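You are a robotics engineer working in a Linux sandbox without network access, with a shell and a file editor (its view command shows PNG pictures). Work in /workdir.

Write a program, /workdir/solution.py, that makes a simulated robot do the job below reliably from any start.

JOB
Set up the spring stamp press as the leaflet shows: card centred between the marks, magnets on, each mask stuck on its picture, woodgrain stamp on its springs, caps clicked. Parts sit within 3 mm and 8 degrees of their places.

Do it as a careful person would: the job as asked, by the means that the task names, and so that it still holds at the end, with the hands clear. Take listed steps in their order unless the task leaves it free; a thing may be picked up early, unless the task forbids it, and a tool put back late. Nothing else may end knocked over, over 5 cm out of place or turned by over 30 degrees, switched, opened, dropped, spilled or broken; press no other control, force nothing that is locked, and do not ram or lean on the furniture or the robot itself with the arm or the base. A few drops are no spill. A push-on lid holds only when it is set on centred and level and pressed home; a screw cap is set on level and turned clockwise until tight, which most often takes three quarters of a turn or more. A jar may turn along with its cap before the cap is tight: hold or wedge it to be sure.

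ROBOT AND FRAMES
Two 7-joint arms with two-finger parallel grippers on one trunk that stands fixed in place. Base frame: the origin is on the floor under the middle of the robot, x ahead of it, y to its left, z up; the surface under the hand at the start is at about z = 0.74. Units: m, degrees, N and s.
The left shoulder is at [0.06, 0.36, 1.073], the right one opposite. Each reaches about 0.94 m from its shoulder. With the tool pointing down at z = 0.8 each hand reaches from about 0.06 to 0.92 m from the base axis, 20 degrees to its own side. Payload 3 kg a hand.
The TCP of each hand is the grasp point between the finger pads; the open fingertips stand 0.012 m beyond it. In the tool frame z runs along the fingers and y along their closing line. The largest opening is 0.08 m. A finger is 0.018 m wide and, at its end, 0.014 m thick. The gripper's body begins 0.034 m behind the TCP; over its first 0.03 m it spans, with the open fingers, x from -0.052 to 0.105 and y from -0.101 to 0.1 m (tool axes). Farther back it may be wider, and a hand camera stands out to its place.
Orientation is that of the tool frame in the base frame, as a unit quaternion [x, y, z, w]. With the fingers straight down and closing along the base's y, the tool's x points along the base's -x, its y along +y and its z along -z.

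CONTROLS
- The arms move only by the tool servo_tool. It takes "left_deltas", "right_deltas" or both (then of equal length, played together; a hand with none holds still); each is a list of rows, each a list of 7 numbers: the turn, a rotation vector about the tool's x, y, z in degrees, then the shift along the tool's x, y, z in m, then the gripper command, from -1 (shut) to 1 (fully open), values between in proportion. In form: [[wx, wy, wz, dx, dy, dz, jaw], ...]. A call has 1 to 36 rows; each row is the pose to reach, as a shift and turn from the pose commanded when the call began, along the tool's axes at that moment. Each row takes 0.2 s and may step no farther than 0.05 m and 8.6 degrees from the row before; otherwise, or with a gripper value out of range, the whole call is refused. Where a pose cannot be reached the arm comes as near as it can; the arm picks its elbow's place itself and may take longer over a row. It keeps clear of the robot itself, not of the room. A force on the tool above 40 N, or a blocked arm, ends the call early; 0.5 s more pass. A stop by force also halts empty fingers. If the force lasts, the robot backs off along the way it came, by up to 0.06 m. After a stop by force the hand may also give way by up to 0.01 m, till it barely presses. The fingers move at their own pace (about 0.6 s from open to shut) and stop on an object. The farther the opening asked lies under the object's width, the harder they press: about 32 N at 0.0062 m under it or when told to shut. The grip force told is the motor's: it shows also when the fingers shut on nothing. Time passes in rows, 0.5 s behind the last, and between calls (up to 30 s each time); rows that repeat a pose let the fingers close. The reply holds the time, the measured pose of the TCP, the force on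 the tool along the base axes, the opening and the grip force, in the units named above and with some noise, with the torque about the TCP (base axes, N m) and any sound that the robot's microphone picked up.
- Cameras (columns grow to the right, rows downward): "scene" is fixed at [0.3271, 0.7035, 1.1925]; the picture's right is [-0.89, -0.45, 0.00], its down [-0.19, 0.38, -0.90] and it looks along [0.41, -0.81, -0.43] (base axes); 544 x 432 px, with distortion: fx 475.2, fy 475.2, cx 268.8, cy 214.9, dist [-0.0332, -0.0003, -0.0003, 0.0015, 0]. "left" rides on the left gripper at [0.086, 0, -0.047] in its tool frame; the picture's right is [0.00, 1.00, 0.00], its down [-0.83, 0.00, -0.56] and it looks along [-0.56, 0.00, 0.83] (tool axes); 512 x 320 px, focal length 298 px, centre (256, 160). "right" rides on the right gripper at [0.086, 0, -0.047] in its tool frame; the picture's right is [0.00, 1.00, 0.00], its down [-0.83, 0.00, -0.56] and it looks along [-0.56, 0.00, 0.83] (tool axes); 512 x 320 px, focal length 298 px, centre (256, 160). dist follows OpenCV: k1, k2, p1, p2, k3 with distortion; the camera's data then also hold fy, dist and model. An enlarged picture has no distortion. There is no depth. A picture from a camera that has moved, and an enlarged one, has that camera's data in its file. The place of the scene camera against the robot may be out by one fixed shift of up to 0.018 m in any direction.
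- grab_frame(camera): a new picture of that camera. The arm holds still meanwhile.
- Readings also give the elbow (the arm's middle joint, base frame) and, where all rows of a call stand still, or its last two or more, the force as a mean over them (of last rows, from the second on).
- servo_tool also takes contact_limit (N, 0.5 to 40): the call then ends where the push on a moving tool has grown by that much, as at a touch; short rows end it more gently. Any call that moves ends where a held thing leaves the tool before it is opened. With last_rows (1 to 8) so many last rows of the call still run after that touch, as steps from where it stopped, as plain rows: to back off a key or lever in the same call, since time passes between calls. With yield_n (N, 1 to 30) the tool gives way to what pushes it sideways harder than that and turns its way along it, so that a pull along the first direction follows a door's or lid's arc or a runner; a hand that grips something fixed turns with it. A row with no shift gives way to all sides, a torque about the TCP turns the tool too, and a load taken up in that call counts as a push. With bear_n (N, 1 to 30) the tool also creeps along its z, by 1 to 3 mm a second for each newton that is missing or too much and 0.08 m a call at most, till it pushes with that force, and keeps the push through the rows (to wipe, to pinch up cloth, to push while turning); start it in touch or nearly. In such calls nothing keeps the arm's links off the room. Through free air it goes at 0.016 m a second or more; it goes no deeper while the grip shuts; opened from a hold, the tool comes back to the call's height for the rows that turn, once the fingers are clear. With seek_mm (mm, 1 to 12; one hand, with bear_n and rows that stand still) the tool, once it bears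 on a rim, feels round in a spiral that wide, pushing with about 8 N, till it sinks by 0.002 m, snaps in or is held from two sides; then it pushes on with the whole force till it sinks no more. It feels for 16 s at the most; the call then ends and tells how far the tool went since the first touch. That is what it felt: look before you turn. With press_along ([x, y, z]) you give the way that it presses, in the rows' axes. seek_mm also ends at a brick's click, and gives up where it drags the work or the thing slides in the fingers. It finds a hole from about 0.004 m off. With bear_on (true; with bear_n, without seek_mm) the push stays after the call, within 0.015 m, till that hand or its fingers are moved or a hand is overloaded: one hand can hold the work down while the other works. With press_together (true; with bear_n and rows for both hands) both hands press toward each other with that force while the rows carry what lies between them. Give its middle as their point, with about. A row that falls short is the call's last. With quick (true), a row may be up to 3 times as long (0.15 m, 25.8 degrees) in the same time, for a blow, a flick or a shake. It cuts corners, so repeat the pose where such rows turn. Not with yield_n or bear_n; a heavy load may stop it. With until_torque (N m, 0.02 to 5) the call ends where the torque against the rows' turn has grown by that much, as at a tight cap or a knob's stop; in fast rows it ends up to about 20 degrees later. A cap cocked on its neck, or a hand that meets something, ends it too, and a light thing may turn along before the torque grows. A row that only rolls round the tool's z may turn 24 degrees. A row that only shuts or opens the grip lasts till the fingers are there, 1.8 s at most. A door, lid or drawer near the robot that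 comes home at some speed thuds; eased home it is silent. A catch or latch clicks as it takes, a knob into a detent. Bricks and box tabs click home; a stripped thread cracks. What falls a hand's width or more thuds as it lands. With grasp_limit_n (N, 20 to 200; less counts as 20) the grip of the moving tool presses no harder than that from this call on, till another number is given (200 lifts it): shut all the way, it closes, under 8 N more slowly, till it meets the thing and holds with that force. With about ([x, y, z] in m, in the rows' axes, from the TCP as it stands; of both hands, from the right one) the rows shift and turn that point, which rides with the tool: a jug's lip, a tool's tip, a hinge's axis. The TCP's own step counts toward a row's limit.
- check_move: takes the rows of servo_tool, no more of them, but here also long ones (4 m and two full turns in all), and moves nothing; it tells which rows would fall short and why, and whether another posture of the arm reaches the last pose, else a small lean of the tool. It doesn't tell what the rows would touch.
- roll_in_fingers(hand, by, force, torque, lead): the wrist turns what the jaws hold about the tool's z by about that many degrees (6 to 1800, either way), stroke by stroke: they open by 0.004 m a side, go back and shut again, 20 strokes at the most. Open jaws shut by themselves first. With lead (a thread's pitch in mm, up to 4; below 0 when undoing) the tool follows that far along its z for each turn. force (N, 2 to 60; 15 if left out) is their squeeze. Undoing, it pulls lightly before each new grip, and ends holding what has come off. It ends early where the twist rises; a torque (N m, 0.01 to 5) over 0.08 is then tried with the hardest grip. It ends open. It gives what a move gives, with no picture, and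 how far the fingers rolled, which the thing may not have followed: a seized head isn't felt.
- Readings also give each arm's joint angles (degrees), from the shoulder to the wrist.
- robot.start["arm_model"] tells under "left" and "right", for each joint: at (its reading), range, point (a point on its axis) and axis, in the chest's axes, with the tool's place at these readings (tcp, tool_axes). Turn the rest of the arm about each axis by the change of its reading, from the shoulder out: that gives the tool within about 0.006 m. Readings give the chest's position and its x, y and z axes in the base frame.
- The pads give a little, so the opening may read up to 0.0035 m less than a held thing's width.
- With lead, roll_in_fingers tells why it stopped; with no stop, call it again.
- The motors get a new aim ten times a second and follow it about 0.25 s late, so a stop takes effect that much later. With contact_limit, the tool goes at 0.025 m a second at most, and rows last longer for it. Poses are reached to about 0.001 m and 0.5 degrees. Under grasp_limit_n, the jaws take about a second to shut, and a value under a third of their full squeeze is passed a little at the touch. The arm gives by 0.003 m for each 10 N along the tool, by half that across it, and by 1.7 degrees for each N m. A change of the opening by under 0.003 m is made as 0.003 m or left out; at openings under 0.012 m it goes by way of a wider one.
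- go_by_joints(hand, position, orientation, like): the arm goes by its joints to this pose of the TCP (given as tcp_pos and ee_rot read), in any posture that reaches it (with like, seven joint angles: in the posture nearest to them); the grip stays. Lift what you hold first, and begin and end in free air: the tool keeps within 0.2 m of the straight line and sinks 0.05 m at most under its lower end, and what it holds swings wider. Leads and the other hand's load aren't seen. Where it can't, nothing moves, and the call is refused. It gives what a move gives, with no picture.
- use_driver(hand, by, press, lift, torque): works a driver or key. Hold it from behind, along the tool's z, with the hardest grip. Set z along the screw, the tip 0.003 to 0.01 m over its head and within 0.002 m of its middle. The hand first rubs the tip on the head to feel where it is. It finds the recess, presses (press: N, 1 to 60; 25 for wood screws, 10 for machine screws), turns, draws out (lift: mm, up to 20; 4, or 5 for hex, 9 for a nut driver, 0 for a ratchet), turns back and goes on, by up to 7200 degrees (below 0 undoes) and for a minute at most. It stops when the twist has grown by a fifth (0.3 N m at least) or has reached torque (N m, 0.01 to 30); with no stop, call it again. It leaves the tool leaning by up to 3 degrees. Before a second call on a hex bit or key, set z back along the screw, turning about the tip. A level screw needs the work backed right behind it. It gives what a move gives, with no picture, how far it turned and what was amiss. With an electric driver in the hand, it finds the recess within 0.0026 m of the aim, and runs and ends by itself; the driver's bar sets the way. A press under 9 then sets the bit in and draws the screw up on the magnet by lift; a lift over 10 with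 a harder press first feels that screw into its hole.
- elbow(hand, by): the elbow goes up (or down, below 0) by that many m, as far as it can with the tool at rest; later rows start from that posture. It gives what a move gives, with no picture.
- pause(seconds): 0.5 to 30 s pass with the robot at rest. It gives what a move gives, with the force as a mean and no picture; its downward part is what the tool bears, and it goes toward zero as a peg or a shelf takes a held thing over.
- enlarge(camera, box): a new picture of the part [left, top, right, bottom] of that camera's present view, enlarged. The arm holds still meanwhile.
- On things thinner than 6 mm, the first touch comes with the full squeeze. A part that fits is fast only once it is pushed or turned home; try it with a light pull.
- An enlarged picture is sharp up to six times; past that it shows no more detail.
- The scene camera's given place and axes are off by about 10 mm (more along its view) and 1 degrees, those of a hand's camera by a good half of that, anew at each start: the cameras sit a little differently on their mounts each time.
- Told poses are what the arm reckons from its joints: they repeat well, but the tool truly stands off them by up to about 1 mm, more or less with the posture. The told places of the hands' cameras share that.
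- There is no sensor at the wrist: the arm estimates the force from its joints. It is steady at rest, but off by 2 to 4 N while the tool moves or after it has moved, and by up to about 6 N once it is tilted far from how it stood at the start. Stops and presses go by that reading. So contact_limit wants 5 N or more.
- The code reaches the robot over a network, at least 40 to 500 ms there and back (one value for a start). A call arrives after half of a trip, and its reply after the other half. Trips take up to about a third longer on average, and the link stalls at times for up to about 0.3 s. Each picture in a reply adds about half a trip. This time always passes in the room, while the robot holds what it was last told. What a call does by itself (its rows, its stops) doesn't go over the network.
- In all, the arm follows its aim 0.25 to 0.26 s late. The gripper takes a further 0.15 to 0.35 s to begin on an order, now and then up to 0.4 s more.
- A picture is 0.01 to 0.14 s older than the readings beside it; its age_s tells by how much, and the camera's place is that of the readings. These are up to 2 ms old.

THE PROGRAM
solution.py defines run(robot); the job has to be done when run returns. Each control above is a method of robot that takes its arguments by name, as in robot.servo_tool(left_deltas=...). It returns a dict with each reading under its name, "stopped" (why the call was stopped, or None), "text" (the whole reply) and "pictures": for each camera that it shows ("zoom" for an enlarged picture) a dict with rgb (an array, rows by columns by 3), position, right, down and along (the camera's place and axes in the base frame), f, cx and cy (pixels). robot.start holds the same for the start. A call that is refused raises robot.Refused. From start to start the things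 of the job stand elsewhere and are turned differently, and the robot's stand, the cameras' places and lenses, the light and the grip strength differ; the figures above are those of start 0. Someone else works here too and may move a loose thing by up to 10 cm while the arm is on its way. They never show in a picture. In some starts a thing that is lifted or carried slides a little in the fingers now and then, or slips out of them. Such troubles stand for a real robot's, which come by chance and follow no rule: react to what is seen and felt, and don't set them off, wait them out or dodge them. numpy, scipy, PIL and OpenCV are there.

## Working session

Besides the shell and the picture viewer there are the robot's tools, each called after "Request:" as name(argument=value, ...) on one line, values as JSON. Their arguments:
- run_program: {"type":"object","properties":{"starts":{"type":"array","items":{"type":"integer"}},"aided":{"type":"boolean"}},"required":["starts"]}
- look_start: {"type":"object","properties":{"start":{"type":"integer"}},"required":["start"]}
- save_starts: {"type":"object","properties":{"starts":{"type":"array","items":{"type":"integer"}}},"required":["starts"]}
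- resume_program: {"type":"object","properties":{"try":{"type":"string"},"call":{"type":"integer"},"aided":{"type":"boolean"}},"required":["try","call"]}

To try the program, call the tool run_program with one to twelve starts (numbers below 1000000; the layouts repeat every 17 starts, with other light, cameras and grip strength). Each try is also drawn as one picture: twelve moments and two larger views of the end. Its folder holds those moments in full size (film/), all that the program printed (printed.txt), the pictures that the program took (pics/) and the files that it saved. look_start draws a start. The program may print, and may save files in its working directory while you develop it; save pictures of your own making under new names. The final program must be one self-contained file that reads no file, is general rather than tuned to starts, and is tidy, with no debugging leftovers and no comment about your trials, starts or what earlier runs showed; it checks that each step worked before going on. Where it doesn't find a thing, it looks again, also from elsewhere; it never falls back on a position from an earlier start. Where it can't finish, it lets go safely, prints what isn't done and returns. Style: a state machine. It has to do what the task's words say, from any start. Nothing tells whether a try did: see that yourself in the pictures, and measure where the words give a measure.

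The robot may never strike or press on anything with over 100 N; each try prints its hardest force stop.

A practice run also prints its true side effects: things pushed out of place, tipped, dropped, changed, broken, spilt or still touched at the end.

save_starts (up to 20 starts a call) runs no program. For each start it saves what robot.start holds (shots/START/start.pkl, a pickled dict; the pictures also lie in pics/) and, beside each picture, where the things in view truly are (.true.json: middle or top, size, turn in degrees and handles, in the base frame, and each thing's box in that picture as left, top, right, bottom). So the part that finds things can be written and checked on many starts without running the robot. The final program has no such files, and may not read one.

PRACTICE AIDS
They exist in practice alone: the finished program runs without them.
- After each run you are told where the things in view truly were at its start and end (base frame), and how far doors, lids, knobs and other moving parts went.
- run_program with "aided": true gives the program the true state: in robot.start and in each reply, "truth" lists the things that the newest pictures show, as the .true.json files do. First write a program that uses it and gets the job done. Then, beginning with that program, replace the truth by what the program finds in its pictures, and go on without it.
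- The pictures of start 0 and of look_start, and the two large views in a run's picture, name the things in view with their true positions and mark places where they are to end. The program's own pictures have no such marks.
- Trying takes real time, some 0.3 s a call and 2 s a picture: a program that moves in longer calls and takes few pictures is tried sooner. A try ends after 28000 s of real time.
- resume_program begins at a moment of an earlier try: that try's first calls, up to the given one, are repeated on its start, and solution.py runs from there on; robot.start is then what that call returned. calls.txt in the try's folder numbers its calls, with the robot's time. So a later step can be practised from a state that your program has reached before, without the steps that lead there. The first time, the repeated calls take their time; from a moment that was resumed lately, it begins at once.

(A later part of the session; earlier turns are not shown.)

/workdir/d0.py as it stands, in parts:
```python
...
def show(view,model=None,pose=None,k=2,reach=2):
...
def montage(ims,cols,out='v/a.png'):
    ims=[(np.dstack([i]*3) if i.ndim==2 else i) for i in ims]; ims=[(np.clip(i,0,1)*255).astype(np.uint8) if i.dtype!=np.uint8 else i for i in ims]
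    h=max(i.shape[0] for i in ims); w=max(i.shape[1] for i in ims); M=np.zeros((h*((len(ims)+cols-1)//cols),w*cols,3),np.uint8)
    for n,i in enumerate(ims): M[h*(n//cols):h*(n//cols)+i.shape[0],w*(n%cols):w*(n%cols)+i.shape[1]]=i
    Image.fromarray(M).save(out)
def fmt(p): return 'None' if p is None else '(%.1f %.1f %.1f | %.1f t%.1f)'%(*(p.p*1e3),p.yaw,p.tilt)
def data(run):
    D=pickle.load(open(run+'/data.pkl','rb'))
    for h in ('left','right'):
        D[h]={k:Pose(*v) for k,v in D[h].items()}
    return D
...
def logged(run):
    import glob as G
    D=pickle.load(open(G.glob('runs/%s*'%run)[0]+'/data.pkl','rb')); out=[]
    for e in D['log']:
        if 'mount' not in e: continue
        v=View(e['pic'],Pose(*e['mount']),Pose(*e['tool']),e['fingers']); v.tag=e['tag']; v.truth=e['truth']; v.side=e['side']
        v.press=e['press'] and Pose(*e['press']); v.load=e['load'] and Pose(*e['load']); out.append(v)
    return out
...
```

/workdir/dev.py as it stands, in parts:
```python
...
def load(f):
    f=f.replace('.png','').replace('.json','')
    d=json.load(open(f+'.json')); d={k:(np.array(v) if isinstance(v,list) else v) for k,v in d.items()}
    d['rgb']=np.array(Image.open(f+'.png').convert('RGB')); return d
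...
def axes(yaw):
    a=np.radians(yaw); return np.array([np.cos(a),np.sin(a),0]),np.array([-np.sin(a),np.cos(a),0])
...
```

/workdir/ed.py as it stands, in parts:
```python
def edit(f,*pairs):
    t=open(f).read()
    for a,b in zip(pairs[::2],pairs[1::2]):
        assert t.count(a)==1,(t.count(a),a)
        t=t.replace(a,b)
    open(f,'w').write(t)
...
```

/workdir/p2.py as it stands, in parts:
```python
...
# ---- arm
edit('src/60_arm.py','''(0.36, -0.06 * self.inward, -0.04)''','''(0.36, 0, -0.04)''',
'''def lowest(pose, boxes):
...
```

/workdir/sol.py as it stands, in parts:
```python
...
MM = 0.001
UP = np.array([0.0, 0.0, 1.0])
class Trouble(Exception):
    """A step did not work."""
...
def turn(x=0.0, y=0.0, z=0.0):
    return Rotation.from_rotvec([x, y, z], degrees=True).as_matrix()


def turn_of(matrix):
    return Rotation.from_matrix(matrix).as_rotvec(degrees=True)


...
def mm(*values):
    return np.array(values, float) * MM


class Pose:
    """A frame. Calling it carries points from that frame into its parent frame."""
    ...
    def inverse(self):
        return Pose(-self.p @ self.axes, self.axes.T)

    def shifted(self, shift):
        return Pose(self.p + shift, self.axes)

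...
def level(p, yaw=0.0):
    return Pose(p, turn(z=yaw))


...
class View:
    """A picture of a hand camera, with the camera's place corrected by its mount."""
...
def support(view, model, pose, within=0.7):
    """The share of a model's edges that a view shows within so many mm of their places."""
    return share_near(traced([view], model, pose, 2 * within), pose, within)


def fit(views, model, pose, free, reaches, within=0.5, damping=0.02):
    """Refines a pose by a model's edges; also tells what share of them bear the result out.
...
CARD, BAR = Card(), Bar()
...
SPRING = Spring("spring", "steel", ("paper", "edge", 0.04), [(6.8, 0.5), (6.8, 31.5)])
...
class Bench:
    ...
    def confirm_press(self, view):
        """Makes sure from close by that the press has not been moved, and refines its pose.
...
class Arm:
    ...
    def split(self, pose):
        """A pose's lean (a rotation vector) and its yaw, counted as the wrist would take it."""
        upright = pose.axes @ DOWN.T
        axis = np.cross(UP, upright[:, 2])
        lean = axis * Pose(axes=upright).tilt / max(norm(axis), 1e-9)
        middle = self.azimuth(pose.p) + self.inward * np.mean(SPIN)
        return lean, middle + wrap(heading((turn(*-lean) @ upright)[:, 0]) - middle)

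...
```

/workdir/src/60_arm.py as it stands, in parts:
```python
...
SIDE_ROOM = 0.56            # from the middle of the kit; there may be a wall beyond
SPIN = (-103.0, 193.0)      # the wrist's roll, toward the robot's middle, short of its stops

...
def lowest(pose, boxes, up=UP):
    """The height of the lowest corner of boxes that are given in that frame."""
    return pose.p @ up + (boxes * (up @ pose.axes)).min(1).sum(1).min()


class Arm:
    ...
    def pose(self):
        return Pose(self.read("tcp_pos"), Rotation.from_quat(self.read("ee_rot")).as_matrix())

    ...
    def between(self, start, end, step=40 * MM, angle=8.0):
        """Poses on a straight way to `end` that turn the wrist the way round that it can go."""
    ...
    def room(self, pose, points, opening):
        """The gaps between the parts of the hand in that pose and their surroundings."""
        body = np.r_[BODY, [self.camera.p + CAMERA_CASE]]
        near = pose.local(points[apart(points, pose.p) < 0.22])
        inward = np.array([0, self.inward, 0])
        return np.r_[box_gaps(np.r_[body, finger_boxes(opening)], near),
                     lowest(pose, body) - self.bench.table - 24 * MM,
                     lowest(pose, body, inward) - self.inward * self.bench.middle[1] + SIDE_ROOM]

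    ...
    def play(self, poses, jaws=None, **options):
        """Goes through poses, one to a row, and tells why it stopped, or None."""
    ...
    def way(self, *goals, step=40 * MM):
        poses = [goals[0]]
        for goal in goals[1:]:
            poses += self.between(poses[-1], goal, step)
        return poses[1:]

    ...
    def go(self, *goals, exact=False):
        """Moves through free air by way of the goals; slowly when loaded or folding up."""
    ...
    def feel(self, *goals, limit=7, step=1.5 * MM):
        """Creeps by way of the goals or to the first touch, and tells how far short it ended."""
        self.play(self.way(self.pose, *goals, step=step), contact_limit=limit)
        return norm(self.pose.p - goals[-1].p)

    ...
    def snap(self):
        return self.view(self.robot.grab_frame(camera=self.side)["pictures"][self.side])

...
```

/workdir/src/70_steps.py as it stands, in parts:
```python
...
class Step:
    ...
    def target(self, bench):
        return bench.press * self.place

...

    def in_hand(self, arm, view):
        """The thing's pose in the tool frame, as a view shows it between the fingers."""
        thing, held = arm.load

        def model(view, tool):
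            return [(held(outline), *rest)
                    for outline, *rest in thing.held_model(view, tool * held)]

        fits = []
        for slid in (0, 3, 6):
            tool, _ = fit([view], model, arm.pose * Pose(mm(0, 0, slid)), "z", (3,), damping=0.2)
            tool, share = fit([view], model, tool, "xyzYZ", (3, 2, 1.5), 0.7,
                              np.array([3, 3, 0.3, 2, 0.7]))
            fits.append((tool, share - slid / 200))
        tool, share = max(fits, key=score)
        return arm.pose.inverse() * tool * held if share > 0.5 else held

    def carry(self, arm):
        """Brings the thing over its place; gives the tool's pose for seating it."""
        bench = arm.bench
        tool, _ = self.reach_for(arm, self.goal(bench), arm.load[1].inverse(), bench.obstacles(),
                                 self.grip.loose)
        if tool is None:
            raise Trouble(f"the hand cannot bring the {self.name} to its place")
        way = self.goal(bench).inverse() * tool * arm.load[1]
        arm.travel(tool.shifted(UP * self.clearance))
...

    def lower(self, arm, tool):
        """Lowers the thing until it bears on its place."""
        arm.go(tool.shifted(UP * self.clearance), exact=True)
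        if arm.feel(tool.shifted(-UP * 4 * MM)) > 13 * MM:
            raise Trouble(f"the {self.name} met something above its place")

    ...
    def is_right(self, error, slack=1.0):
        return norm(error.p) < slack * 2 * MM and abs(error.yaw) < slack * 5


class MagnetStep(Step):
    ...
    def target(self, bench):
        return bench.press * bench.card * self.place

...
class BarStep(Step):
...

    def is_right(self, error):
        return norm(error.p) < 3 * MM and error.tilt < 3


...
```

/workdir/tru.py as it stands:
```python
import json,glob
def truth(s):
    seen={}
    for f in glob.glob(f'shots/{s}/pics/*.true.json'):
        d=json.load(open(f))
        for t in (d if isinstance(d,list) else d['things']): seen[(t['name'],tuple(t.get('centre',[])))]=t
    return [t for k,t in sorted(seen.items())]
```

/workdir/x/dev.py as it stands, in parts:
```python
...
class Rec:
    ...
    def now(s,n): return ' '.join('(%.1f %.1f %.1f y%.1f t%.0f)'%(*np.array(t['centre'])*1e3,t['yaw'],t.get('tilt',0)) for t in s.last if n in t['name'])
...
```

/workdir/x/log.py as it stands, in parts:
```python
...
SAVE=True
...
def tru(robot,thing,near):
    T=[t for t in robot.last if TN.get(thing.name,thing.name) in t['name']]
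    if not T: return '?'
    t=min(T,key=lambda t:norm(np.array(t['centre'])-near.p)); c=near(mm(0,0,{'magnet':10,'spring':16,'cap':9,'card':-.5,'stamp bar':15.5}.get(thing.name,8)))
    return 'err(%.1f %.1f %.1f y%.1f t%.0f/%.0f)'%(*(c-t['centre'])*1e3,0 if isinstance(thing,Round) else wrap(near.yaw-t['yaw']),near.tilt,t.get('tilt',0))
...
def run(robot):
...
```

```bash
cd /workdir; for f in runs/04[1-8]_*/log.txt; do if grep -q "find:stamp bar" $f; then echo "## $f"; awk '/find:stamp bar/{p=1} /find:far cap/{p=0} p' $f | grep -v "^$" | cut -c1-170 | grep -E "pick|held|feel|check|STOP|!!" | head -9 | sed 's/card (.*//' ; fi; done | cut -c1-150 | head -150
```

```text
## runs/041_start8/log.txt
 599 #385   pick (737.2 -132.1 760.0 | 97.0 t0.2) err(-0.8 -0.0 -30.5 y-180.0 t0/0) op 0.0292 hand yaw 22 tilt -0 
 602 #387   held (0.0 -0.8 1.1 | 0.5 t0.0) err(-0.7 0.1 -0.0 y0.2 t0/0) op 0.0292 conf (0.1 -0.1 0.0 | 0.0 t0.0) 0.67
 608 #389     feel short 0.6  [-1.5, -0.1, -2.8]
 624 #401   check (0.7 -0.7 -3.8 | -0.3 t3.5) err(-1.5 -0.2 4.5 y0.5 t3/5) 
 634 #408   pick (715.4 25.7 774.3 | -91.6 t5.9) err(0.8 0.6 -30.3 y0.4 t6/5) op 0.029 hand yaw 28 tilt 5 
 636 #410   held (-1.7 1.1 -2.4 | 0.1 t0.6) err(1.8 1.8 -3.0 y-0.4 t1/2) op 0.029 conf (0.8 -0.5 0.0 | -0.1 t0.0) 0.63
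 640 #412     feel short 17.2  [-1.0, 0.3, -2.2]
 660 #425   check (1.1 -0.5 -4.5 | 0.2 t3.9) err(-1.3 -0.4 3.8 y-0.1 t4/5) 
 670 #431   pick (714.4 25.3 774.7 | -91.3 t5.8) err(0.9 0.4 -29.9 y0.7 t6/5) op 0.0292 hand yaw 29 tilt 5 
## runs/044_start4/log.txt
 731 #443   pick (546.7 -239.5 760.0 | 91.1 t0.3) err(-1.3 0.6 -30.5 y-179.9 t0/0) op 0.029 hand yaw 16 tilt -0 
 734 #445   held (1.0 -0.3 -0.4 | 0.1 t0.1) err(-0.8 -0.4 -0.6 y0.1 t0/0) op 0.029 conf (0.6 -0.3 0.0 | -0.0 t0.0) 0.91
 740 #447     feel short 0.7  [-1.8, -0.4, -0.4]
 747 #453   check (0.3 0.4 0.7 | -0.2 t0.2) err(-0.9 -0.3 -0.0 y-0.1 t0/0) 
## runs/044_start6/log.txt
 632 #356   pick (450.6 -300.5 745.4 | 6.6 t8.9) err(0.2 -0.8 -31.3 y-0.4 t9/9) op 0.0291 hand yaw -23 tilt 8 
 637 #358   held (0.4 0.5 0.1 | 0.2 t0.1) err(-0.1 -0.6 -1.3 y179.9 t0/0) op 0.0291 conf (-0.1 0.1 0.0 | -0.0 t0.0) 0.84
 643 #360     feel short 0.3  [-0.1, 1.3, 0.7]
 651 #366   check (0.2 -0.4 -0.1 | -0.1 t0.1) err(-0.1 -0.7 -1.6 y179.8 t0/0) 
## runs/045_start12/log.txt
 855 #470   pick (554.6 -136.4 758.4 | 93.7 t0.3) err(-0.4 -0.4 -32.1 y179.7 t0/0) op 0.0292 hand yaw 33 tilt 0 
 858 #472   held (-0.3 -0.3 -0.2 | -0.0 t0.2) err(-0.0 0.7 -3.2 y-0.4 t0/0) op 0.0292 conf (-0.0 -0.3 0.0 | 0.1 t0.0) 0.79
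 865 #474     feel short 0.5  [0.3, -2.4, -0.3]
 872 #480   check (-0.5 -0.1 0.0 | 0.1 t0.3) err(-0.1 0.1 -2.1 y-0.1 t0/0) 
## runs/045_start15/log.txt
 800 #478   pick (661.5 -148.5 759.5 | 88.2 t0.1) err(-0.5 0.5 -31.0 y-179.8 t0/0) op 0.0291 hand yaw 28 tilt 0 
 803 #480   held (-0.6 -0.9 -0.2 | 0.8 t0.3) err(-0.7 1.1 -1.0 y0.6 t0/0) op 0.0291 conf (0.2 0.4 0.0 | 0.0 t0.0) 0.94
 810 #483     feel short 0.6  [-0.4, 1.9, 0.9]
 817 #489   check (-0.6 1.0 -0.8 | -0.3 t0.1) err(-0.7 0.9 -1.9 y-0.5 t0/0) 
## runs/045_start2/log.txt
 704 #365   pick (549.4 -281.7 741.9 | 4.0 t1.0) err(1.1 -0.6 -31.6 y0.0 t1/0) op 0.0291 hand yaw -26 tilt 1 
 709 #367   held (0.3 0.1 0.2 | 0.0 t0.2) err(1.1 1.1 -1.8 y-179.7 t0/1) op 0.0291 conf (0.1 0.2 0.0 | 0.0 t0.0) 0.78
 717 #370     feel short 0.9  [1.6, 2.7, 1.3]
 725 #376   check (0.6 -0.6 0.5 | -0.0 t0.1) err(-0.5 -0.3 -0.3 y-179.9 t0/0) 
## runs/045_start7/log.txt
 720 #375   pick (687.6 -139.8 760.2 | 87.3 t0.1) err(-0.4 0.2 -30.3 y-179.7 t0/0) op 0.0292 hand yaw 27 tilt -0 
 724 #377   held (-1.8 1.7 -2.1 | -0.3 t0.4) err(1.3 2.9 -2.4 y-0.1 t0/0) op 0.0292 conf (0.2 0.2 0.0 | -0.0 t0.0) 0.89
 730 #379     feel short 15.9  [2.1, 0.7, -0.5]
 741 #386   check (0.5 -0.5 0.3 | 0.0 t0.1) err(-0.5 1.0 0.0 y0.2 t0/0) 
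## runs/046_start20/log.txt
 782 #438   pick (696.9 -134.3 759.5 | 88.7 t0.4) err(-0.0 -0.2 -31.0 y179.7 t0/0) op 0.0291 hand yaw 28 tilt 0 
 785 #440   held (-0.7 0.1 -0.9 | -0.3 t1.7) err(0.2 0.5 -2.2 y-1.2 t2/1) op 0.0291 conf (0.4 0.1 0.0 | 0.0 t0.0) 0.73
 791 #442     feel short 0.5  [1.4, -0.1, 1.5]
 798 #448   check (-0.3 0.4 0.2 | 0.3 t0.0) err(0.5 -0.4 -1.5 y-0.4 t0/0) 
## runs/046_start28/log.txt
 752 #450   pick (705.6 -207.6 759.8 | 85.6 t0.3) err(-0.4 -0.6 -30.7 y179.6 t0/0) op 0.0294 hand yaw 10 tilt -0 
 755 #452   held (-0.3 -0.3 0.0 | -0.0 t0.2) err(-1.0 -0.0 -0.7 y-0.3 t0/0) op 0.0294 conf (-0.1 0.2 0.0 | -0.1 t0.0) 0.97
 761 #454     feel short 1.0  [1.4, 0.4, -2.0]
 768 #460   check (0.1 0.9 -0.6 | 0.1 t0.3) err(0.0 -0.2 -2.0 y-0.4 t0/0) 
## runs/046_start30/log.txt
 740 #415   pick (742.1 -147.7 759.7 | 88.5 t0.1) err(0.1 0.3 -30.8 y179.5 t0/0) op 0.0291 hand yaw 14 tilt 0 
 744 #417   held (0.3 0.2 -0.7 | -0.4 t0.1) err(0.9 -1.0 -1.0 y-0.3 t0/0) op 0.0291 conf (-0.2 0.2 0.0 | 0.1 t0.0) 0.87
 750 #419     feel short 0.6  [0.2, -1.2, -2.0]
 757 #425   check (-0.2 0.5 -0.1 | 0.3 t0.1) err(0.5 -0.1 -1.1 y0.3 t0/0) 
## runs/046_start32/log.txt
 811 #475   pick (662.0 -149.1 760.2 | -91.9 t0.1) err(-1.0 0.8 -30.3 y0.1 t0/0) op 0.0291 hand yaw 28 tilt 0 
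 814 #477   held (-0.3 -0.5 0.2 | 0.5 t0.1) err(-0.0 -0.1 -0.6 y0.5 t0/0) op 0.0291 conf (0.1 0.0 0.0 | 0.0 t0.0) 0.86
 820 #479     feel short 0.9  [0.6, -1.2, -0.8]
 826 #485   check (-0.4 0.5 0.1 | -0.4 t0.0) err(-0.7 0.8 -0.6 y-0.6 t0/0) 
## runs/046_start7/log.txt
 411 #210   pick (687.4 -139.8 761.0 | 87.3 t0.2) err(0.5 1.3 -29.5 y-179.7 t0/0) op 0.0292 hand yaw 27 tilt -0 
 415 #212 !! carry:stamp bar Trouble('DROP at [ 0.675 -0.064  0.845]')
 423 #218   check None None 
 440 #227   pick (654.6 -79.2 751.6 | 87.5 t17.6) err(-0.6 0.1 -28.7 y179.5 t18/18) op 0.0292 hand yaw 43 tilt 12 
 443 #229   held (-0.3 -0.2 -0.4 | -0.2 t0.3) err(-0.5 1.1 0.9 y-0.2 t0/1) op 0.0292 conf (0.1 0.1 0.0 | -0.0 t0.0) 0.94
 450 #231     feel short 0.6  [0.5, 1.0, -1.1]
 458 #237   check (-0.1 0.6 0.2 | 0.0 t0.0) err(-0.3 1.8 0.2 y0.2 t0/0) 
## runs/047_start10/log.txt
 479 #305   pick (716.9 -159.7 750.1 | 88.2 t20.2) err(-1.2 -0.0 -31.3 y0.2 t20/20) op 0.0293 hand yaw 44 tilt 9 
 482 #307 !! carry:stamp bar Trouble('DROP at [ 0.706 -0.129  0.826]')
 488 #313   check None None 
 502 #322   pick (714.0 -107.7 760.1 | -86.6 t7.0) err(0.1 -0.8 -30.5 y-179.6 t7/7) op 0.0293 hand yaw 33 tilt 6 
 505 #324   held (-0.9 -0.1 -0.7 | 0.7 t0.2) err(-0.9 -0.3 -1.5 y-179.6 t0/0) op 0.0293 conf (0.4 -0.5 0.0 | -0.0 t0.0) 0.82
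 511 #326     feel short 0.3  [0.5, 0.7, -2.5]
 517 #332   check (-0.6 0.5 -1.4 | -0.4 t0.2) err(-0.0 0.7 -1.8 y179.2 t0/0) 
## runs/047_start11/log.txt
 674 #391   pick (706.4 -206.9 759.5 | 85.5 t0.3) err(0.3 0.1 -31.0 y179.5 t0/0) op 0.0291 hand yaw 11 tilt 0 
 677 #393   held (-0.2 -0.8 -0.1 | -0.1 t0.2) err(0.1 -0.3 -1.5 y-0.3 t0/0) op 0.0291 conf (0.3 0.0 0.0 | 0.0 t0.0) 0.90
 684 #395     feel short 0.8  [0.2, 0.2, 0.7]
 690 #401   check (-0.7 0.7 -0.4 | 0.1 t0.4) err(-0.3 0.1 -1.6 y0.0 t0/0) 
## runs/047_start14/log.txt
 718 #414   pick (737.4 -349.3 743.6 | -1.1 t1.1) err(-0.7 0.4 -30.9 y-0.1 t1/1) op 0.0291 hand yaw -31 tilt -0 
 723 #416   held (-0.1 -0.3 0.4 | 0.3 t0.1) err(-0.7 0.2 -0.9 y-179.1 t0/1) op 0.0291 conf (0.1 -0.2 0.0 | 0.0 t0.0) 0.77
 729 #418     feel short 0.8  [-0.9, -4.7, 0.8]
 736 #424   check (-1.1 0.9 0.5 | -0.1 t0.2) err(-0.3 1.7 -0.5 y179.6 t0/0) 
## runs/047_start16/log.txt
 698 #398   pick (621.5 -128.0 759.8 | 90.9 t0.1) err(0.5 -0.1 -30.7 y179.9 t0/0) op 0.029 hand yaw 31 tilt 0 
 701 #400   held (-1.2 1.0 -0.5 | -0.8 t2.4) err(-0.4 0.5 -0.6 y-1.2 t3/0) op 0.029 conf (-0.3 0.1 0.0 | 0.0 t0.0) 0.88
 708 #403     feel short 1.1  [-0.2, -0.8, 0.6]
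 715 #409   check (-0.2 -0.2 0.3 | 0.3 t0.0) err(-1.1 0.1 -0.5 y-0.1 t0/0) 
## runs/047_start2/log.txt
 632 #330   pick (549.0 -281.6 741.8 | 4.0 t1.0) err(0.7 0.5 -31.7 y-0.0 t1/0) op 0.0291 hand yaw -26 tilt 1 
 636 #332   held (0.5 -0.1 1.4 | 0.1 t0.3) err(0.3 0.4 -1.2 y-179.9 t0/1) op 0.0291 conf (-0.2 0.1 0.0 | -0.0 t0.0) 0.89
 644 #335     feel short 1.0  [-0.7, 1.1, -0.1]
 652 #341   check (0.8 -0.4 1.8 | 0.1 t0.2) err(-1.0 -0.8 1.2 y-179.8 t0/0) 
## runs/047_start22/log.txt
 790 #479   pick (692.0 -121.7 759.5 | 97.6 t0.4) err(0.0 -0.6 -31.0 y179.6 t0/0) op 0.0291 hand yaw 38 tilt -0 
 794 #481   held (0.0 -0.7 -1.2 | -0.1 t0.2) err(0.2 0.2 -2.0 y-0.3 t0/0) op 0.0291 conf (0.5 0.3 0.0 | -0.1 t0.0) 0.71
 800 #484     feel short 0.3  [-0.1, -0.4, 1.1]
 808 #490   check (-0.3 -0.5 0.8 | 0.2 t0.2) err(-0.9 -0.2 -0.3 y-0.2 t0/0) 
## runs/047_start28/log.txt
 666 #397   pick (706.2 -207.7 759.0 | 85.6 t0.2) err(0.1 -0.6 -31.5 y179.6 t0/0) op 0.0294 hand yaw 11 tilt -0 
 670 #399   held (-0.2 -0.4 -0.2 | -0.0 t0.1) err(-0.5 -0.2 -1.2 y-0.0 t0/0) op 0.0294 conf (0.0 0.3 0.0 | -0.0 t0.0) 0.84
 676 #401     feel short 0.8  [2.0, -0.1, -1.3]
 682 #407   check (-0.6 -0.1 -0.0 | 0.0 t0.2) err(-0.5 -0.3 -1.3 y-0.1 t0/0) 
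## runs/047_start33/log.txt
 650 #379   pick (622.0 -128.1 758.9 | 91.1 t0.2) err(-1.0 0.9 -31.6 y-179.9 t0/0) op 0.0292 hand yaw 31 tilt -0 
 653 #381   held (-1.5 1.9 -1.8 | -0.5 t0.2) err(1.7 1.4 -3.7 y-0.3 t0/0) op 0.0292 conf (0.2 0.1 0.0 | -0.0 t0.0) 0.80
 659 #384     feel short 16.1  [2.7, 0.6, 1.8]
 668 #391   check (0.3 -0.4 0.2 | 0.0 t0.1) err(-0.6 0.1 -1.5 y0.1 t0/0) 
## runs/048_start0/log.txt
 429 #276   pick (739.0 -127.7 759.4 | 96.1 t0.2) err(-1.0 0.4 -31.1 y-179.9 t0/0) op 0.029 hand yaw 36 tilt 0 
 432 #278   held (0.2 -0.7 0.5 | 0.8 t0.3) err(-0.6 1.1 -0.0 y1.2 t0/1) op 0.029 conf (-0.0 0.2 0.0 | -0.0 t0.0) 0.94
 436 #280     feel short 18.1  [0.7, 0.7, -1.0]
 445 #287   check (-0.3 1.1 -0.9 | -0.4 t0.3) err(0.1 0.5 -1.7 y-0.5 t0/0) 
## runs/048_start1/log.txt
 644 #395   pick (669.7 -180.1 759.9 | 78.9 t0.2) err(0.7 -0.1 -30.6 y179.9 t0/0) op 0.0291 hand yaw 19 tilt 0 
 647 #397   held (-1.3 0.4 0.8 | -1.1 t1.5) err(0.8 1.0 0.0 y-1.1 t2/0) op 0.0291 conf (-0.1 0.3 0.0 | 0.0 t0.0) 0.85
 652 #399     feel short 14.7  [1.8, 0.0, -1.1]
 662 #407   check None None 
 698 #433 !! find:stamp bar Trouble('it is nowhere to be seen')
 704 #439   check None None 
 744 #466 !! find:stamp bar Trouble('it is nowhere to be seen')
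 751 #472   check None None 
 792 #500     STOP stopped in row 2 (right hand): the force on the tool passed its limit at 45 N (the readings are from after the stop) (hand on the o
## runs/048_start15/log.txt
 681 #400   pick (661.4 -148.7 759.2 | 88.2 t0.1) err(-0.6 0.3 -31.3 y-179.8 t0/0) op 0.0291 hand yaw 28 tilt -0 
 684 #402   held (-0.6 -0.2 0.5 | 0.4 t0.2) err(-1.5 1.1 -1.4 y0.3 t1/0) op 0.0291 conf (0.0 0.1 0.0 | -0.0 t0.0) 0.94
 691 #405     feel short 0.6  [1.1, 1.8, -1.1]
 698 #411   check (-0.3 -0.5 0.4 | -0.4 t0.0) err(-1.5 1.5 -0.9 y-0.4 t0/0) 
## runs/048_start2/log.txt
 507 #273   pick (549.0 -281.8 742.0 | 4.1 t1.0) err(0.8 -0.7 -31.5 y0.1 t1/0) op 0.0291 hand yaw -26 tilt 1 
 512 #275   held (0.9 -0.1 -0.2 | 0.4 t0.3) err(0.5 0.6 -2.0 y-179.7 t0/1) op 0.0291 conf (-0.2 0.2 0.0 | 0.1 t0.0) 0.91
 520 #278     feel short 0.7  [0.1, 3.3, 0.2]
 528 #284   check (0.8 -0.8 0.9 | -0.0 t0.0) err(-1.2 -0.8 0.2 y-179.8 t0/0) 
## runs/048_start3/log.txt
 860 #407   pick (697.2 -133.0 759.2 | 88.7 t0.3) err(0.2 -0.1 -31.3 y179.7 t0/0) op 0.029 hand yaw 29 tilt 0 
 863 #409   held (-1.3 1.5 -1.5 | -0.4 t0.1) err(1.8 1.6 -3.3 y-0.8 t0/0) op 0.029 conf (0.5 0.1 0.0 | -0.0 t0.0) 0.76
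 871 #411     feel short 1.3  [-0.2, -1.4, -1.5]
 879 #417   check (-0.0 -0.2 -0.7 | -0.2 t0.5) err(-0.6 1.7 -1.6 y0.1 t0/0) 
```

```bash
cd /workdir; cat d0.py; grep -n "POST_TIP\|def fit" -r src | head; sed -n '/^def fit(/,/^def /p' src/30_seeing.py; sed -n '/^class Thing/,/^class /p' src/40_things.py
```

```text
from sol import *
import sol,pickle,time,json,glob
from PIL import Image
from dev import load
from tru import truth
np.set_printoptions(precision=4,suppress=True,linewidth=200)
def show(view,model=None,pose=None,k=2,reach=2):
    im=cv2.resize((view.rgb*255).astype(np.uint8),None,fx=k,fy=k,interpolation=cv2.INTER_CUBIC)
    for m,p in ([(model,pose)] if callable(model) else model or []):
        if p is None: continue
        for part in m(view,p):
            t=Trace(view,p,reach*MM,*part)
            for e in view.pixels(p(part[0])):
                e=np.clip((e+.5)*k-.5,-5000,5000); cv2.line(im,tuple(np.round(e[0]*16).astype(int)),tuple(np.round(e[1]*16).astype(int)),(255,0,255),1,cv2.LINE_AA,4)
            for q in t.found: cv2.circle(im,tuple(np.round(((q+.5)*k-.5)*16).astype(int)),16,(0,255,0),-1,cv2.LINE_AA,4)
    return im
def montage(ims,cols,out='v/a.png'):
    ims=[(np.dstack([i]*3) if i.ndim==2 else i) for i in ims]; ims=[(np.clip(i,0,1)*255).astype(np.uint8) if i.dtype!=np.uint8 else i for i in ims]
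    h=max(i.shape[0] for i in ims); w=max(i.shape[1] for i in ims); M=np.zeros((h*((len(ims)+cols-1)//cols),w*cols,3),np.uint8)
    for n,i in enumerate(ims): M[h*(n//cols):h*(n//cols)+i.shape[0],w*(n%cols):w*(n%cols)+i.shape[1]]=i
    Image.fromarray(M).save(out)
def fmt(p): return 'None' if p is None else '(%.1f %.1f %.1f | %.1f t%.1f)'%(*(p.p*1e3),p.yaw,p.tilt)
def data(run):
    D=pickle.load(open(run+'/data.pkl','rb'))
    for h in ('left','right'):
        D[h]={k:Pose(*v) for k,v in D[h].items()}
    return D
def views(D,tag,side=None):
    return [View(e['pic'],D[e['side']]['mount']) for e in D['log'] if e['tag'].startswith(tag) and side in (None,e['side'])]
def runs(): return sorted(set(f[:-9] for f in glob.glob('runs/009*/data.pkl')+glob.glob('runs/010*/data.pkl')),key=lambda r:int(r.split('start')[1]))
def logged(run):
    import glob as G
    D=pickle.load(open(G.glob('runs/%s*'%run)[0]+'/data.pkl','rb')); out=[]
    for e in D['log']:
        if 'mount' not in e: continue
        v=View(e['pic'],Pose(*e['mount']),Pose(*e['tool']),e['fingers']); v.tag=e['tag']; v.truth=e['truth']; v.side=e['side']
        v.press=e['press'] and Pose(*e['press']); v.load=e['load'] and Pose(*e['load']); out.append(v)
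    return out
def tagged(V,t): return [v for v in V if v.tag.startswith(t)]
class _U(pickle.Unpickler):
    def persistent_load(s,i):
        return None if i[0]=='robot' else getattr(sol,i[1]) if i[0]=='class' else {t.name:t for t in (CARD,BAR,MAGNET,SPRING,CAP,*MASKS)}[i[1]]
def states(run,name=''):
    for f in sorted(glob.glob('runs/%s/st/*%s'%(run,name)),key=lambda f:int(f.split('/')[-1].split('_')[0])):
        J=Job.__new__(Job); J.__dict__.update(_U(open(f,'rb')).load()[0]); J.file=f.split('/')[-1]; yield J
src/70_steps.py:243:    clearance = POST_TIP + 12 * MM
src/70_steps.py:254:            if short < POST_TIP - 8 * MM:
src/40_things.py:5:POST_TIP = 49.5 * MM        # above the platen
src/40_things.py:43:def fit_bare_press(view, guess):
src/30_seeing.py:270:def fit(views, model, pose, free, reaches, within=0.5, damping=0.02):
def fit(views, model, pose, free, reaches, within=0.5, damping=0.02):
    """Refines a pose by a model's edges; also tells what share of them bear the result out.

    `free` names what may change: x, y, z for shifts and X, Y, Z for turns, in the thing's axes.
    """
    chosen = np.eye(6)[["xyzXYZ".index(name) for name in free]]
    for reach in reaches:
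        traces = traced(views, model, pose, reach)
        if len(misses(traces, pose)) < 2 * len(free):
            return pose, 0.0
        step = least_squares(lambda v: np.r_[misses(traces, pose.nudged(v @ chosen)), damping * v],
                             np.zeros(len(free)), loss="cauchy", f_scale=max(0.3, reach / 4),
                             xtol=1e-3, max_nfev=25).x
        pose = pose.nudged(step @ chosen)
    return pose, share_near(traces, pose, within)
class Thing:
    """A part of the kit.

    `span` is how much a close picture of it takes in, `sure` the share of its edges that make
    a finding, and `blur` how far (mm) they may seem to lie from their places.
    """

    span, sure, blur = 70 * MM, 0.7, 0.7
    symmetries = [Pose()]

    def hunches(self, view, ground):
        """Poses that are worth a closer look when none of the guesses is borne out."""
        return []

    def held_model(self, view, pose):
        """The edges that tell how it sits between the fingers."""
        return self.model(view, pose)

    def is_shown(self, view, pose):
        return view.shows(pose(np.array(list(itertools.product(*self.bounds.T))))).sum() >= 6


class Round(Thing):
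```

```bash
cd /workdir; cat > t63.py <<'E'
from d0 import *
V=logged('048_start1/'[:-1]+'/../048_start1') if 0 else None
import glob
D=pickle.load(open('runs/048_start1/data.pkl','rb')); V=[]
for e in D['log']:
    if 'mount' not in e: continue
    v=View(e['pic'],Pose(*e['mount']),Pose(*e['tool']),e['fingers']); v.tag=e['tag']; v.truth=e['truth']; v.side=e['side']
    v.press=e['press'] and Pose(*e['press']); v.load=e['load'] and Pose(*e['load']); V.append(v)
W=[v for v in V if v.tag.endswith('stamp bar') and v.tag.split(':')[0] in('carry','check','check_card')][:4]
ims=[]
for v in W:
    T=[t for t in v.truth if 'stamp bar' in t['name']]; print(v.tag,T and {k:T[0][k] for k in ('centre','yaw','tilt') if k in T[0]}, fmt(v.press))
    tgt=v.press*level(mm(0,0,28.3))
    for z in (0,5,10,16):
        for x in (0,-4,4):
            p,s=fit([v],BAR.model,tgt*Pose(mm(0,0,z),turn(x=x)),"xyzXZ",(4,3,2),.7,damping=.5)
            if v.tag.startswith('check:'): print(z,x,fmt(tgt.inverse()*p),round(s,2))
    ims.append(show(v,k=1))
montage(ims,2)
E
python3 t63.py
```

```text
carry:stamp bar {'centre': [0.606, -0.009, 0.83], 'yaw': -89.0, 'tilt': 0} (607.0 -8.9 755.8 | -88.8 t0.0)
check_card:stamp bar {'centre': [0.608, -0.011, 0.811], 'yaw': -88.0, 'tilt': 8} (607.5 -8.7 755.8 | -88.8 t0.0)
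check:stamp bar {'centre': [0.608, -0.011, 0.811], 'yaw': -88.0, 'tilt': 8} (607.2 -8.8 755.8 | -88.8 t0.0)
0 0 (1.9 -0.4 11.9 | 0.4 t5.0) 0.37
0 -4 (2.4 -0.2 13.1 | 0.6 t5.7) 0.35
0 4 (1.0 3.0 1.9 | 1.4 t2.2) 0.28
5 0 (2.3 -0.2 12.7 | 0.5 t5.5) 0.34
5 -4 (2.4 -0.2 12.9 | 0.5 t5.7) 0.34
5 4 (2.3 5.4 5.3 | 0.2 t3.1) 0.39
10 0 (2.4 0.1 14.7 | 0.3 t3.6) 0.38
10 -4 (2.4 -0.2 12.9 | 0.5 t5.7) 0.34
10 4 (2.1 -0.1 14.1 | 0.1 t3.1) 0.38
16 0 (2.5 0.1 15.0 | 0.3 t3.7) 0.39
16 -4 (2.4 -0.2 13.0 | 0.5 t5.7) 0.34
16 4 (3.2 0.3 19.9 | 0.2 t1.2) 0.29
check_card:stamp bar {'centre': [0.608, -0.011, 0.811], 'yaw': -88.0, 'tilt': 8} (607.2 -8.8 755.8 | -88.8 t0.0)
```

View /workdir/v/a.png

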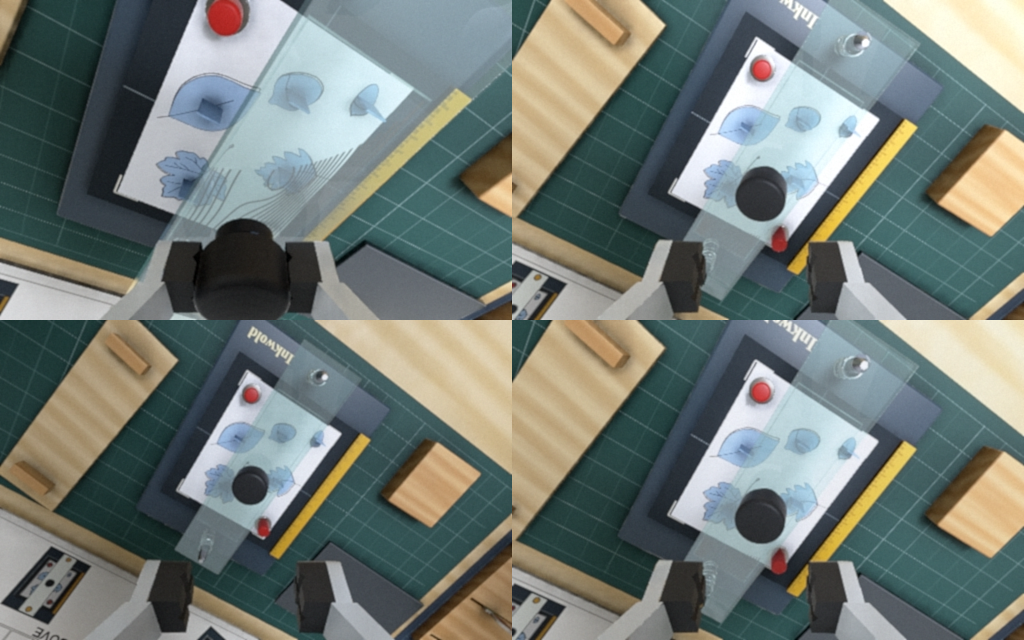

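```bash
cd /workdir; cat >> t63.py <<'E'
print()
for v in W[1:3]:
    tgt=v.press*level(mm(0,0,28.3))
    for z,x in ((0,0),(10,-6),(10,6),(20,0)):
        t=time.time(); p,s=fit([v],BAR.model,tgt*Pose(mm(0,0,z),turn(x=x)),"xyzXYZ",(8,5,3,2),.7,damping=.2)
        e=tgt.inverse()*p
        print(z,x,fmt(e),turn_of(e.axes).round(1),round(s,2),support(v,BAR.knob_model,p).round(2),support(v,BAR.plate_model,p).round(2),(p(mm(0,0,15.5))*1e3).round(1),round(time.time()-t,1))
E
python3 t63.py | tail -8; cat runs/048_start1/log.txt | grep -A6 "find:stamp bar (" | head -8; sed -n 1,42p src/40_things.py
```

```text
0 0 (1.1 -0.2 11.2 | 0.3 t8.6) [-6.   6.1  0.7] 0.7 1.0 0.48 [609.  -11.3 810.7] 0.0
10 -6 (1.1 -0.2 11.2 | 0.3 t8.6) [-6.   6.1  0.7] 0.7 1.0 0.48 [609.  -11.3 810.7] 0.0
10 6 (1.1 -0.2 11.2 | 0.3 t8.6) [-6.   6.2  0.7] 0.7 1.0 0.48 [609.  -11.3 810.7] 0.0
20 0 (1.1 -0.2 11.2 | 0.3 t8.6) [-6.   6.1  0.7] 0.7 1.0 0.48 [609.  -11.3 810.7] 0.0
0 0 (1.1 -0.4 11.4 | 0.1 t8.6) [-5.6  6.6  0.4] 0.49 0.56 0.44 [608.4 -11.6 810.8] 0.0
10 -6 (1.1 -0.4 11.4 | 0.1 t8.6) [-5.6  6.6  0.4] 0.49 0.56 0.44 [608.4 -11.6 810.8] 0.0
10 6 (1.5 -0.1 13.0 | -0.3 t7.2) [-3.3  6.5 -0.1] 0.47 0.5 0.49 [608.  -12.  812.4] 0.0
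20 0 (1.5 -0.1 13.0 | -0.3 t7.3) [-3.2  6.5 -0.1] 0.47 0.5 0.49 [608.  -12.  812.5] 0.0
 634 #388 find:stamp bar (672.4 -180.2 754.0 | 78.7 t1.7) err(3.1 0.1 -6.5 y179.7 t2/0)
 644 #395   pick (669.7 -180.1 759.9 | 78.9 t0.2) err(0.7 -0.1 -30.6 y179.9 t0/0) op 0.0291 hand yaw 19 tilt 0 
 647 #397   held (-1.3 0.4 0.8 | -1.1 t1.5) err(0.8 1.0 0.0 y-1.1 t2/0) op 0.0291 conf (-0.1 0.3 0.0 | 0.0 t0.0) 0.85
 652 #399     feel short 14.7  [1.8, 0.0, -1.1]
 662 #407   check None None card (-0.8 -0.3 1.0 | -0.0 t0.0) press (607.2 -8.8 755.8 | -88.8 t0.0) -> find
 698 #433 !! find:stamp bar Trouble('it is nowhere to be seen')
 704 #439   check None None card (-0.8 -0.2 1.0 | -0.0 t0.0) press (607.2 -8.6 755.8 | -88.8 t0.0) -> find
# ---------------------------------------------------------------- the things of the kit

TABLE_ROUGHLY = 0.74
PLATEN_HEIGHT = 16 * MM     # above the table
POST_TIP = 49.5 * MM        # above the platen
RULER = box((-82.6, -70.4), (-82, 82), (-4, 4.2))
CORNER_MARKS = [mm((55 * x, 57 * y, 0), (55 * x, 71 * y, 0), (41 * x, 71 * y, 0))
                for x in (-1, 1) for y in (-1, 1)]
CROSS_LINES = [mm((0, -80, 0), (0, 80, 0)), mm((-68, 0, 0), (68, 0, 0))]
PRESS_BULK = np.concatenate([wall(ring(4, 49.5, (0, y), 8), 50) for y in (-100, 100)]
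                            + [wall(rectangle(6, 82, 4.2, (-76.5, 0)), 4),
                               wall(rectangle(85, 118, -6), 8)])


def ruler_outline(view, pose, length):
    """All of it but its foot on the side of the platen, which hides it."""
    rim = silhouette(view, pose, RULER, length)
    return rim[(rim[..., 2].min(1) > 0) | (rim[..., 0].mean(1) < -76 * MM)], "gold"


def bare_press_model(view, pose):
    marks = np.concatenate([pieces(mark, 3.5 * MM) for mark in CORNER_MARKS])
    marks = marks[norm(abs(marks.mean(1)) - mm(55, 71, 0), axis=1) > 3 * MM]
    cross = np.concatenate([pieces(line, 14 * MM) for line in CROSS_LINES])
    return [(marks, "white", "line", 0.04), (cross, "white", "line", 0.015),
            ruler_outline(view, pose, 12 * MM)]


def covered_press_model(view, pose):
    """What a card leaves to be seen of the press: the ruler and the ends of the cross lines."""
    cross = np.concatenate([pieces(line, 3 * MM) for line in CROSS_LINES])
    cross = cross[(abs(cross.mean(1)) > mm(57, 73, 1)).any(1)]
    return [(cross, "white", "line", 0.015), ruler_outline(view, pose, 5 * MM)]


def guess_press(view, near, half, yaws):
    step, size = 2 * MM, 120 * MM
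    ruler = contrast(drawn([RULER[[0, 2, 6, 4]]], size, step), 3)
    lines = contrast(drawn(CORNER_MARKS + CROSS_LINES, size, step, False), 4)
    return scan(view, near, half, step, yaws, yellow=spinning(ruler), lines=spinning(lines))[0]
```

```bash
cd /workdir; cp -r src /tmp/src_048; python3 - <<'E'
from ed import *
between('src/70_steps.py','''    def lower(self, arm, tool):
        arm.go(tool.shifted(UP * self.clearance), exact=True)
        short = arm.feel(tool)
''','''    def is_right(self, error):
        return norm(error.p) < 3 * MM and error.tilt < 3''','''    def in_hand(self, arm, view):
        """The firm grip keeps it as it was taken: the picture counts only for a clear change."""
        held, seen = arm.load[1], super().in_hand(arm, view)
        change = held.inverse() * seen
        return seen if norm(change.p) > 4 * MM or norm(turn_of(change.axes)) > 3 else held

    def lower(self, arm, tool):
        """Its holes fit the posts closely, so where it catches it is wiggled on."""
        along = np.cross(tool.axes[:, 1], UP)
        for off in (0, 2, -2):
            aim = tool.shifted(along * off * MM)
            arm.go(aim.shifted(UP * self.clearance), exact=True)
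            for _ in range(3):
                if arm.feel(aim) < 5 * MM:
                    return
                self.wiggle(arm, aim)
        raise Trouble("the stamp bar did not go over the posts")

    def wiggle(self, arm, aim):
        low = np.array([*aim.p[:2], arm.pose.p[2] - 2.5 * MM])
        arm.play([Pose(low + turn(z=angle) @ mm(1.5, 0, 0), turn(z=twist) @ aim.axes)
                  for angle, twist in zip(range(0, 720, 72), itertools.cycle((1, 1, 0, -1, -1, 0)))]
                 + [Pose(low, aim.axes)])

''')
edit('src/60_arm.py','''                     lowest(pose, body, inward) - self.inward * self.bench.middle[1] + SIDE_ROOM]''',
'''                     lowest(pose, body, inward) - self.inward * self.bench.middle[1] + SIDE_ROOM,
                     lowest(pose, body, -inward) + CROSSING]''',
'''SPIN = (''','''CROSSING = 0.23             # how far a hand may go to the other side, where the other one rests
SPIN = (''')
E
cat ed.py; sed -n '/^class BarStep/,/^class CapStep/p' src/70_steps.py
cat > x/e9.py <<'E'
# dev only: seats the bar with injected errors
GUARD=900; SAVE=False
def experiment(J,robot,say):
    J.steps=[s for s in J.steps if s.thing in (SPRING,BAR)]; J.audits=0
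    std=BarStep.lower; rng=np.random.default_rng(int(robot.start['pictures']['scene']['f']*10)); out=open('bar.txt','w')
    def lower(self,arm,tool):
        for i in range(12):
            c=self.target(arm.bench); a=rng.uniform(0,6.283); r=(0,1,1.5,2,2.5,3)[i%6]; yaw=0 if i<6 else rng.choice((-1,1))*(1.2,.6,1.8)[i%3]; r*=1 if i<6 else .6
            aim=c*level(mm(r*np.cos(a),r*np.sin(a),0),yaw)*c.inverse()*tool
            arm.go(aim.shifted(UP*self.clearance),exact=True); s=[]
            for k in range(3):
                s.append(arm.feel(aim)*1e3)
                if s[-1]<5: break
                self.wiggle(arm,aim); s.append(-(arm.pose.p[2]-aim.p[2])*1e3)
            arm.play(arm.way(arm.pose,arm.pose.shifted(UP*(aim.p[2]+self.clearance-arm.pose.p[2])),step=5*MM))
            arm.go(tool.shifted(UP*self.clearance),exact=True); v=arm.snap(); old=arm.bench.press
            try: arm.bench.confirm_press(v)
            except Trouble: pass
            tool=arm.bench.press*old.inverse()*tool
            print('%.1f %.1f y%.1f :'%(r*np.cos(a),r*np.sin(a),yaw),*['%.1f'%x for x in s],'| press',fmt(old.inverse()*arm.bench.press),robot.now('stamp press'),tru(robot,BAR,arm.pose*arm.load[1]),file=out,flush=True)
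        std(self,arm,tool)
    BarStep.lower=lower
    J.run()
E
./build x/dev.py x/log.py x/e9.py
```

```text
def edit(f,*pairs):
    t=open(f).read()
    for a,b in zip(pairs[::2],pairs[1::2]):
        assert t.count(a)==1,(t.count(a),a)
        t=t.replace(a,b)
    open(f,'w').write(t)
def between(f,a,b,new):
    t=open(f).read(); assert t.count(a)==1,(t.count(a),a)
    i=t.index(a); j=t.index(b,i) if b else len(t)
    open(f,'w').write(t[:i]+new+t[j:])
class BarStep(Step):
    squeeze = 200
    clearance = 31 * MM

    def __init__(self):
        super().__init__(BAR.name, BAR, mm(0, 0, 28.3),
                         [Grip(14.5, yaw, tilt, 30, 24) for yaw in range(0, 180, 15)
                          for tilt in range(-20, 21, 5)])

    def in_hand(self, arm, view):
        """The firm grip keeps it as it was taken: the picture counts only for a clear change."""
        held, seen = arm.load[1], super().in_hand(arm, view)
        change = held.inverse() * seen
        return seen if norm(change.p) > 4 * MM or norm(turn_of(change.axes)) > 3 else held

    def lower(self, arm, tool):
        """Its holes fit the posts closely, so where it catches it is wiggled on."""
        along = np.cross(tool.axes[:, 1], UP)
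        for off in (0, 2, -2):
            aim = tool.shifted(along * off * MM)
            arm.go(aim.shifted(UP * self.clearance), exact=True)
            for _ in range(3):
                if arm.feel(aim) < 5 * MM:
                    return
                self.wiggle(arm, aim)
        raise Trouble("the stamp bar did not go over the posts")

    def wiggle(self, arm, aim):
        low = np.array([*aim.p[:2], arm.pose.p[2] - 2.5 * MM])
        arm.play([Pose(low + turn(z=angle) @ mm(1.5, 0, 0), turn(z=twist) @ aim.axes)
                  for angle, twist in zip(range(0, 720, 72), itertools.cycle((1, 1, 0, -1, -1, 0)))]
                 + [Pose(low, aim.axes)])

    def is_right(self, error):
        return norm(error.p) < 3 * MM and error.tilt < 3


class CapStep(Step):
```

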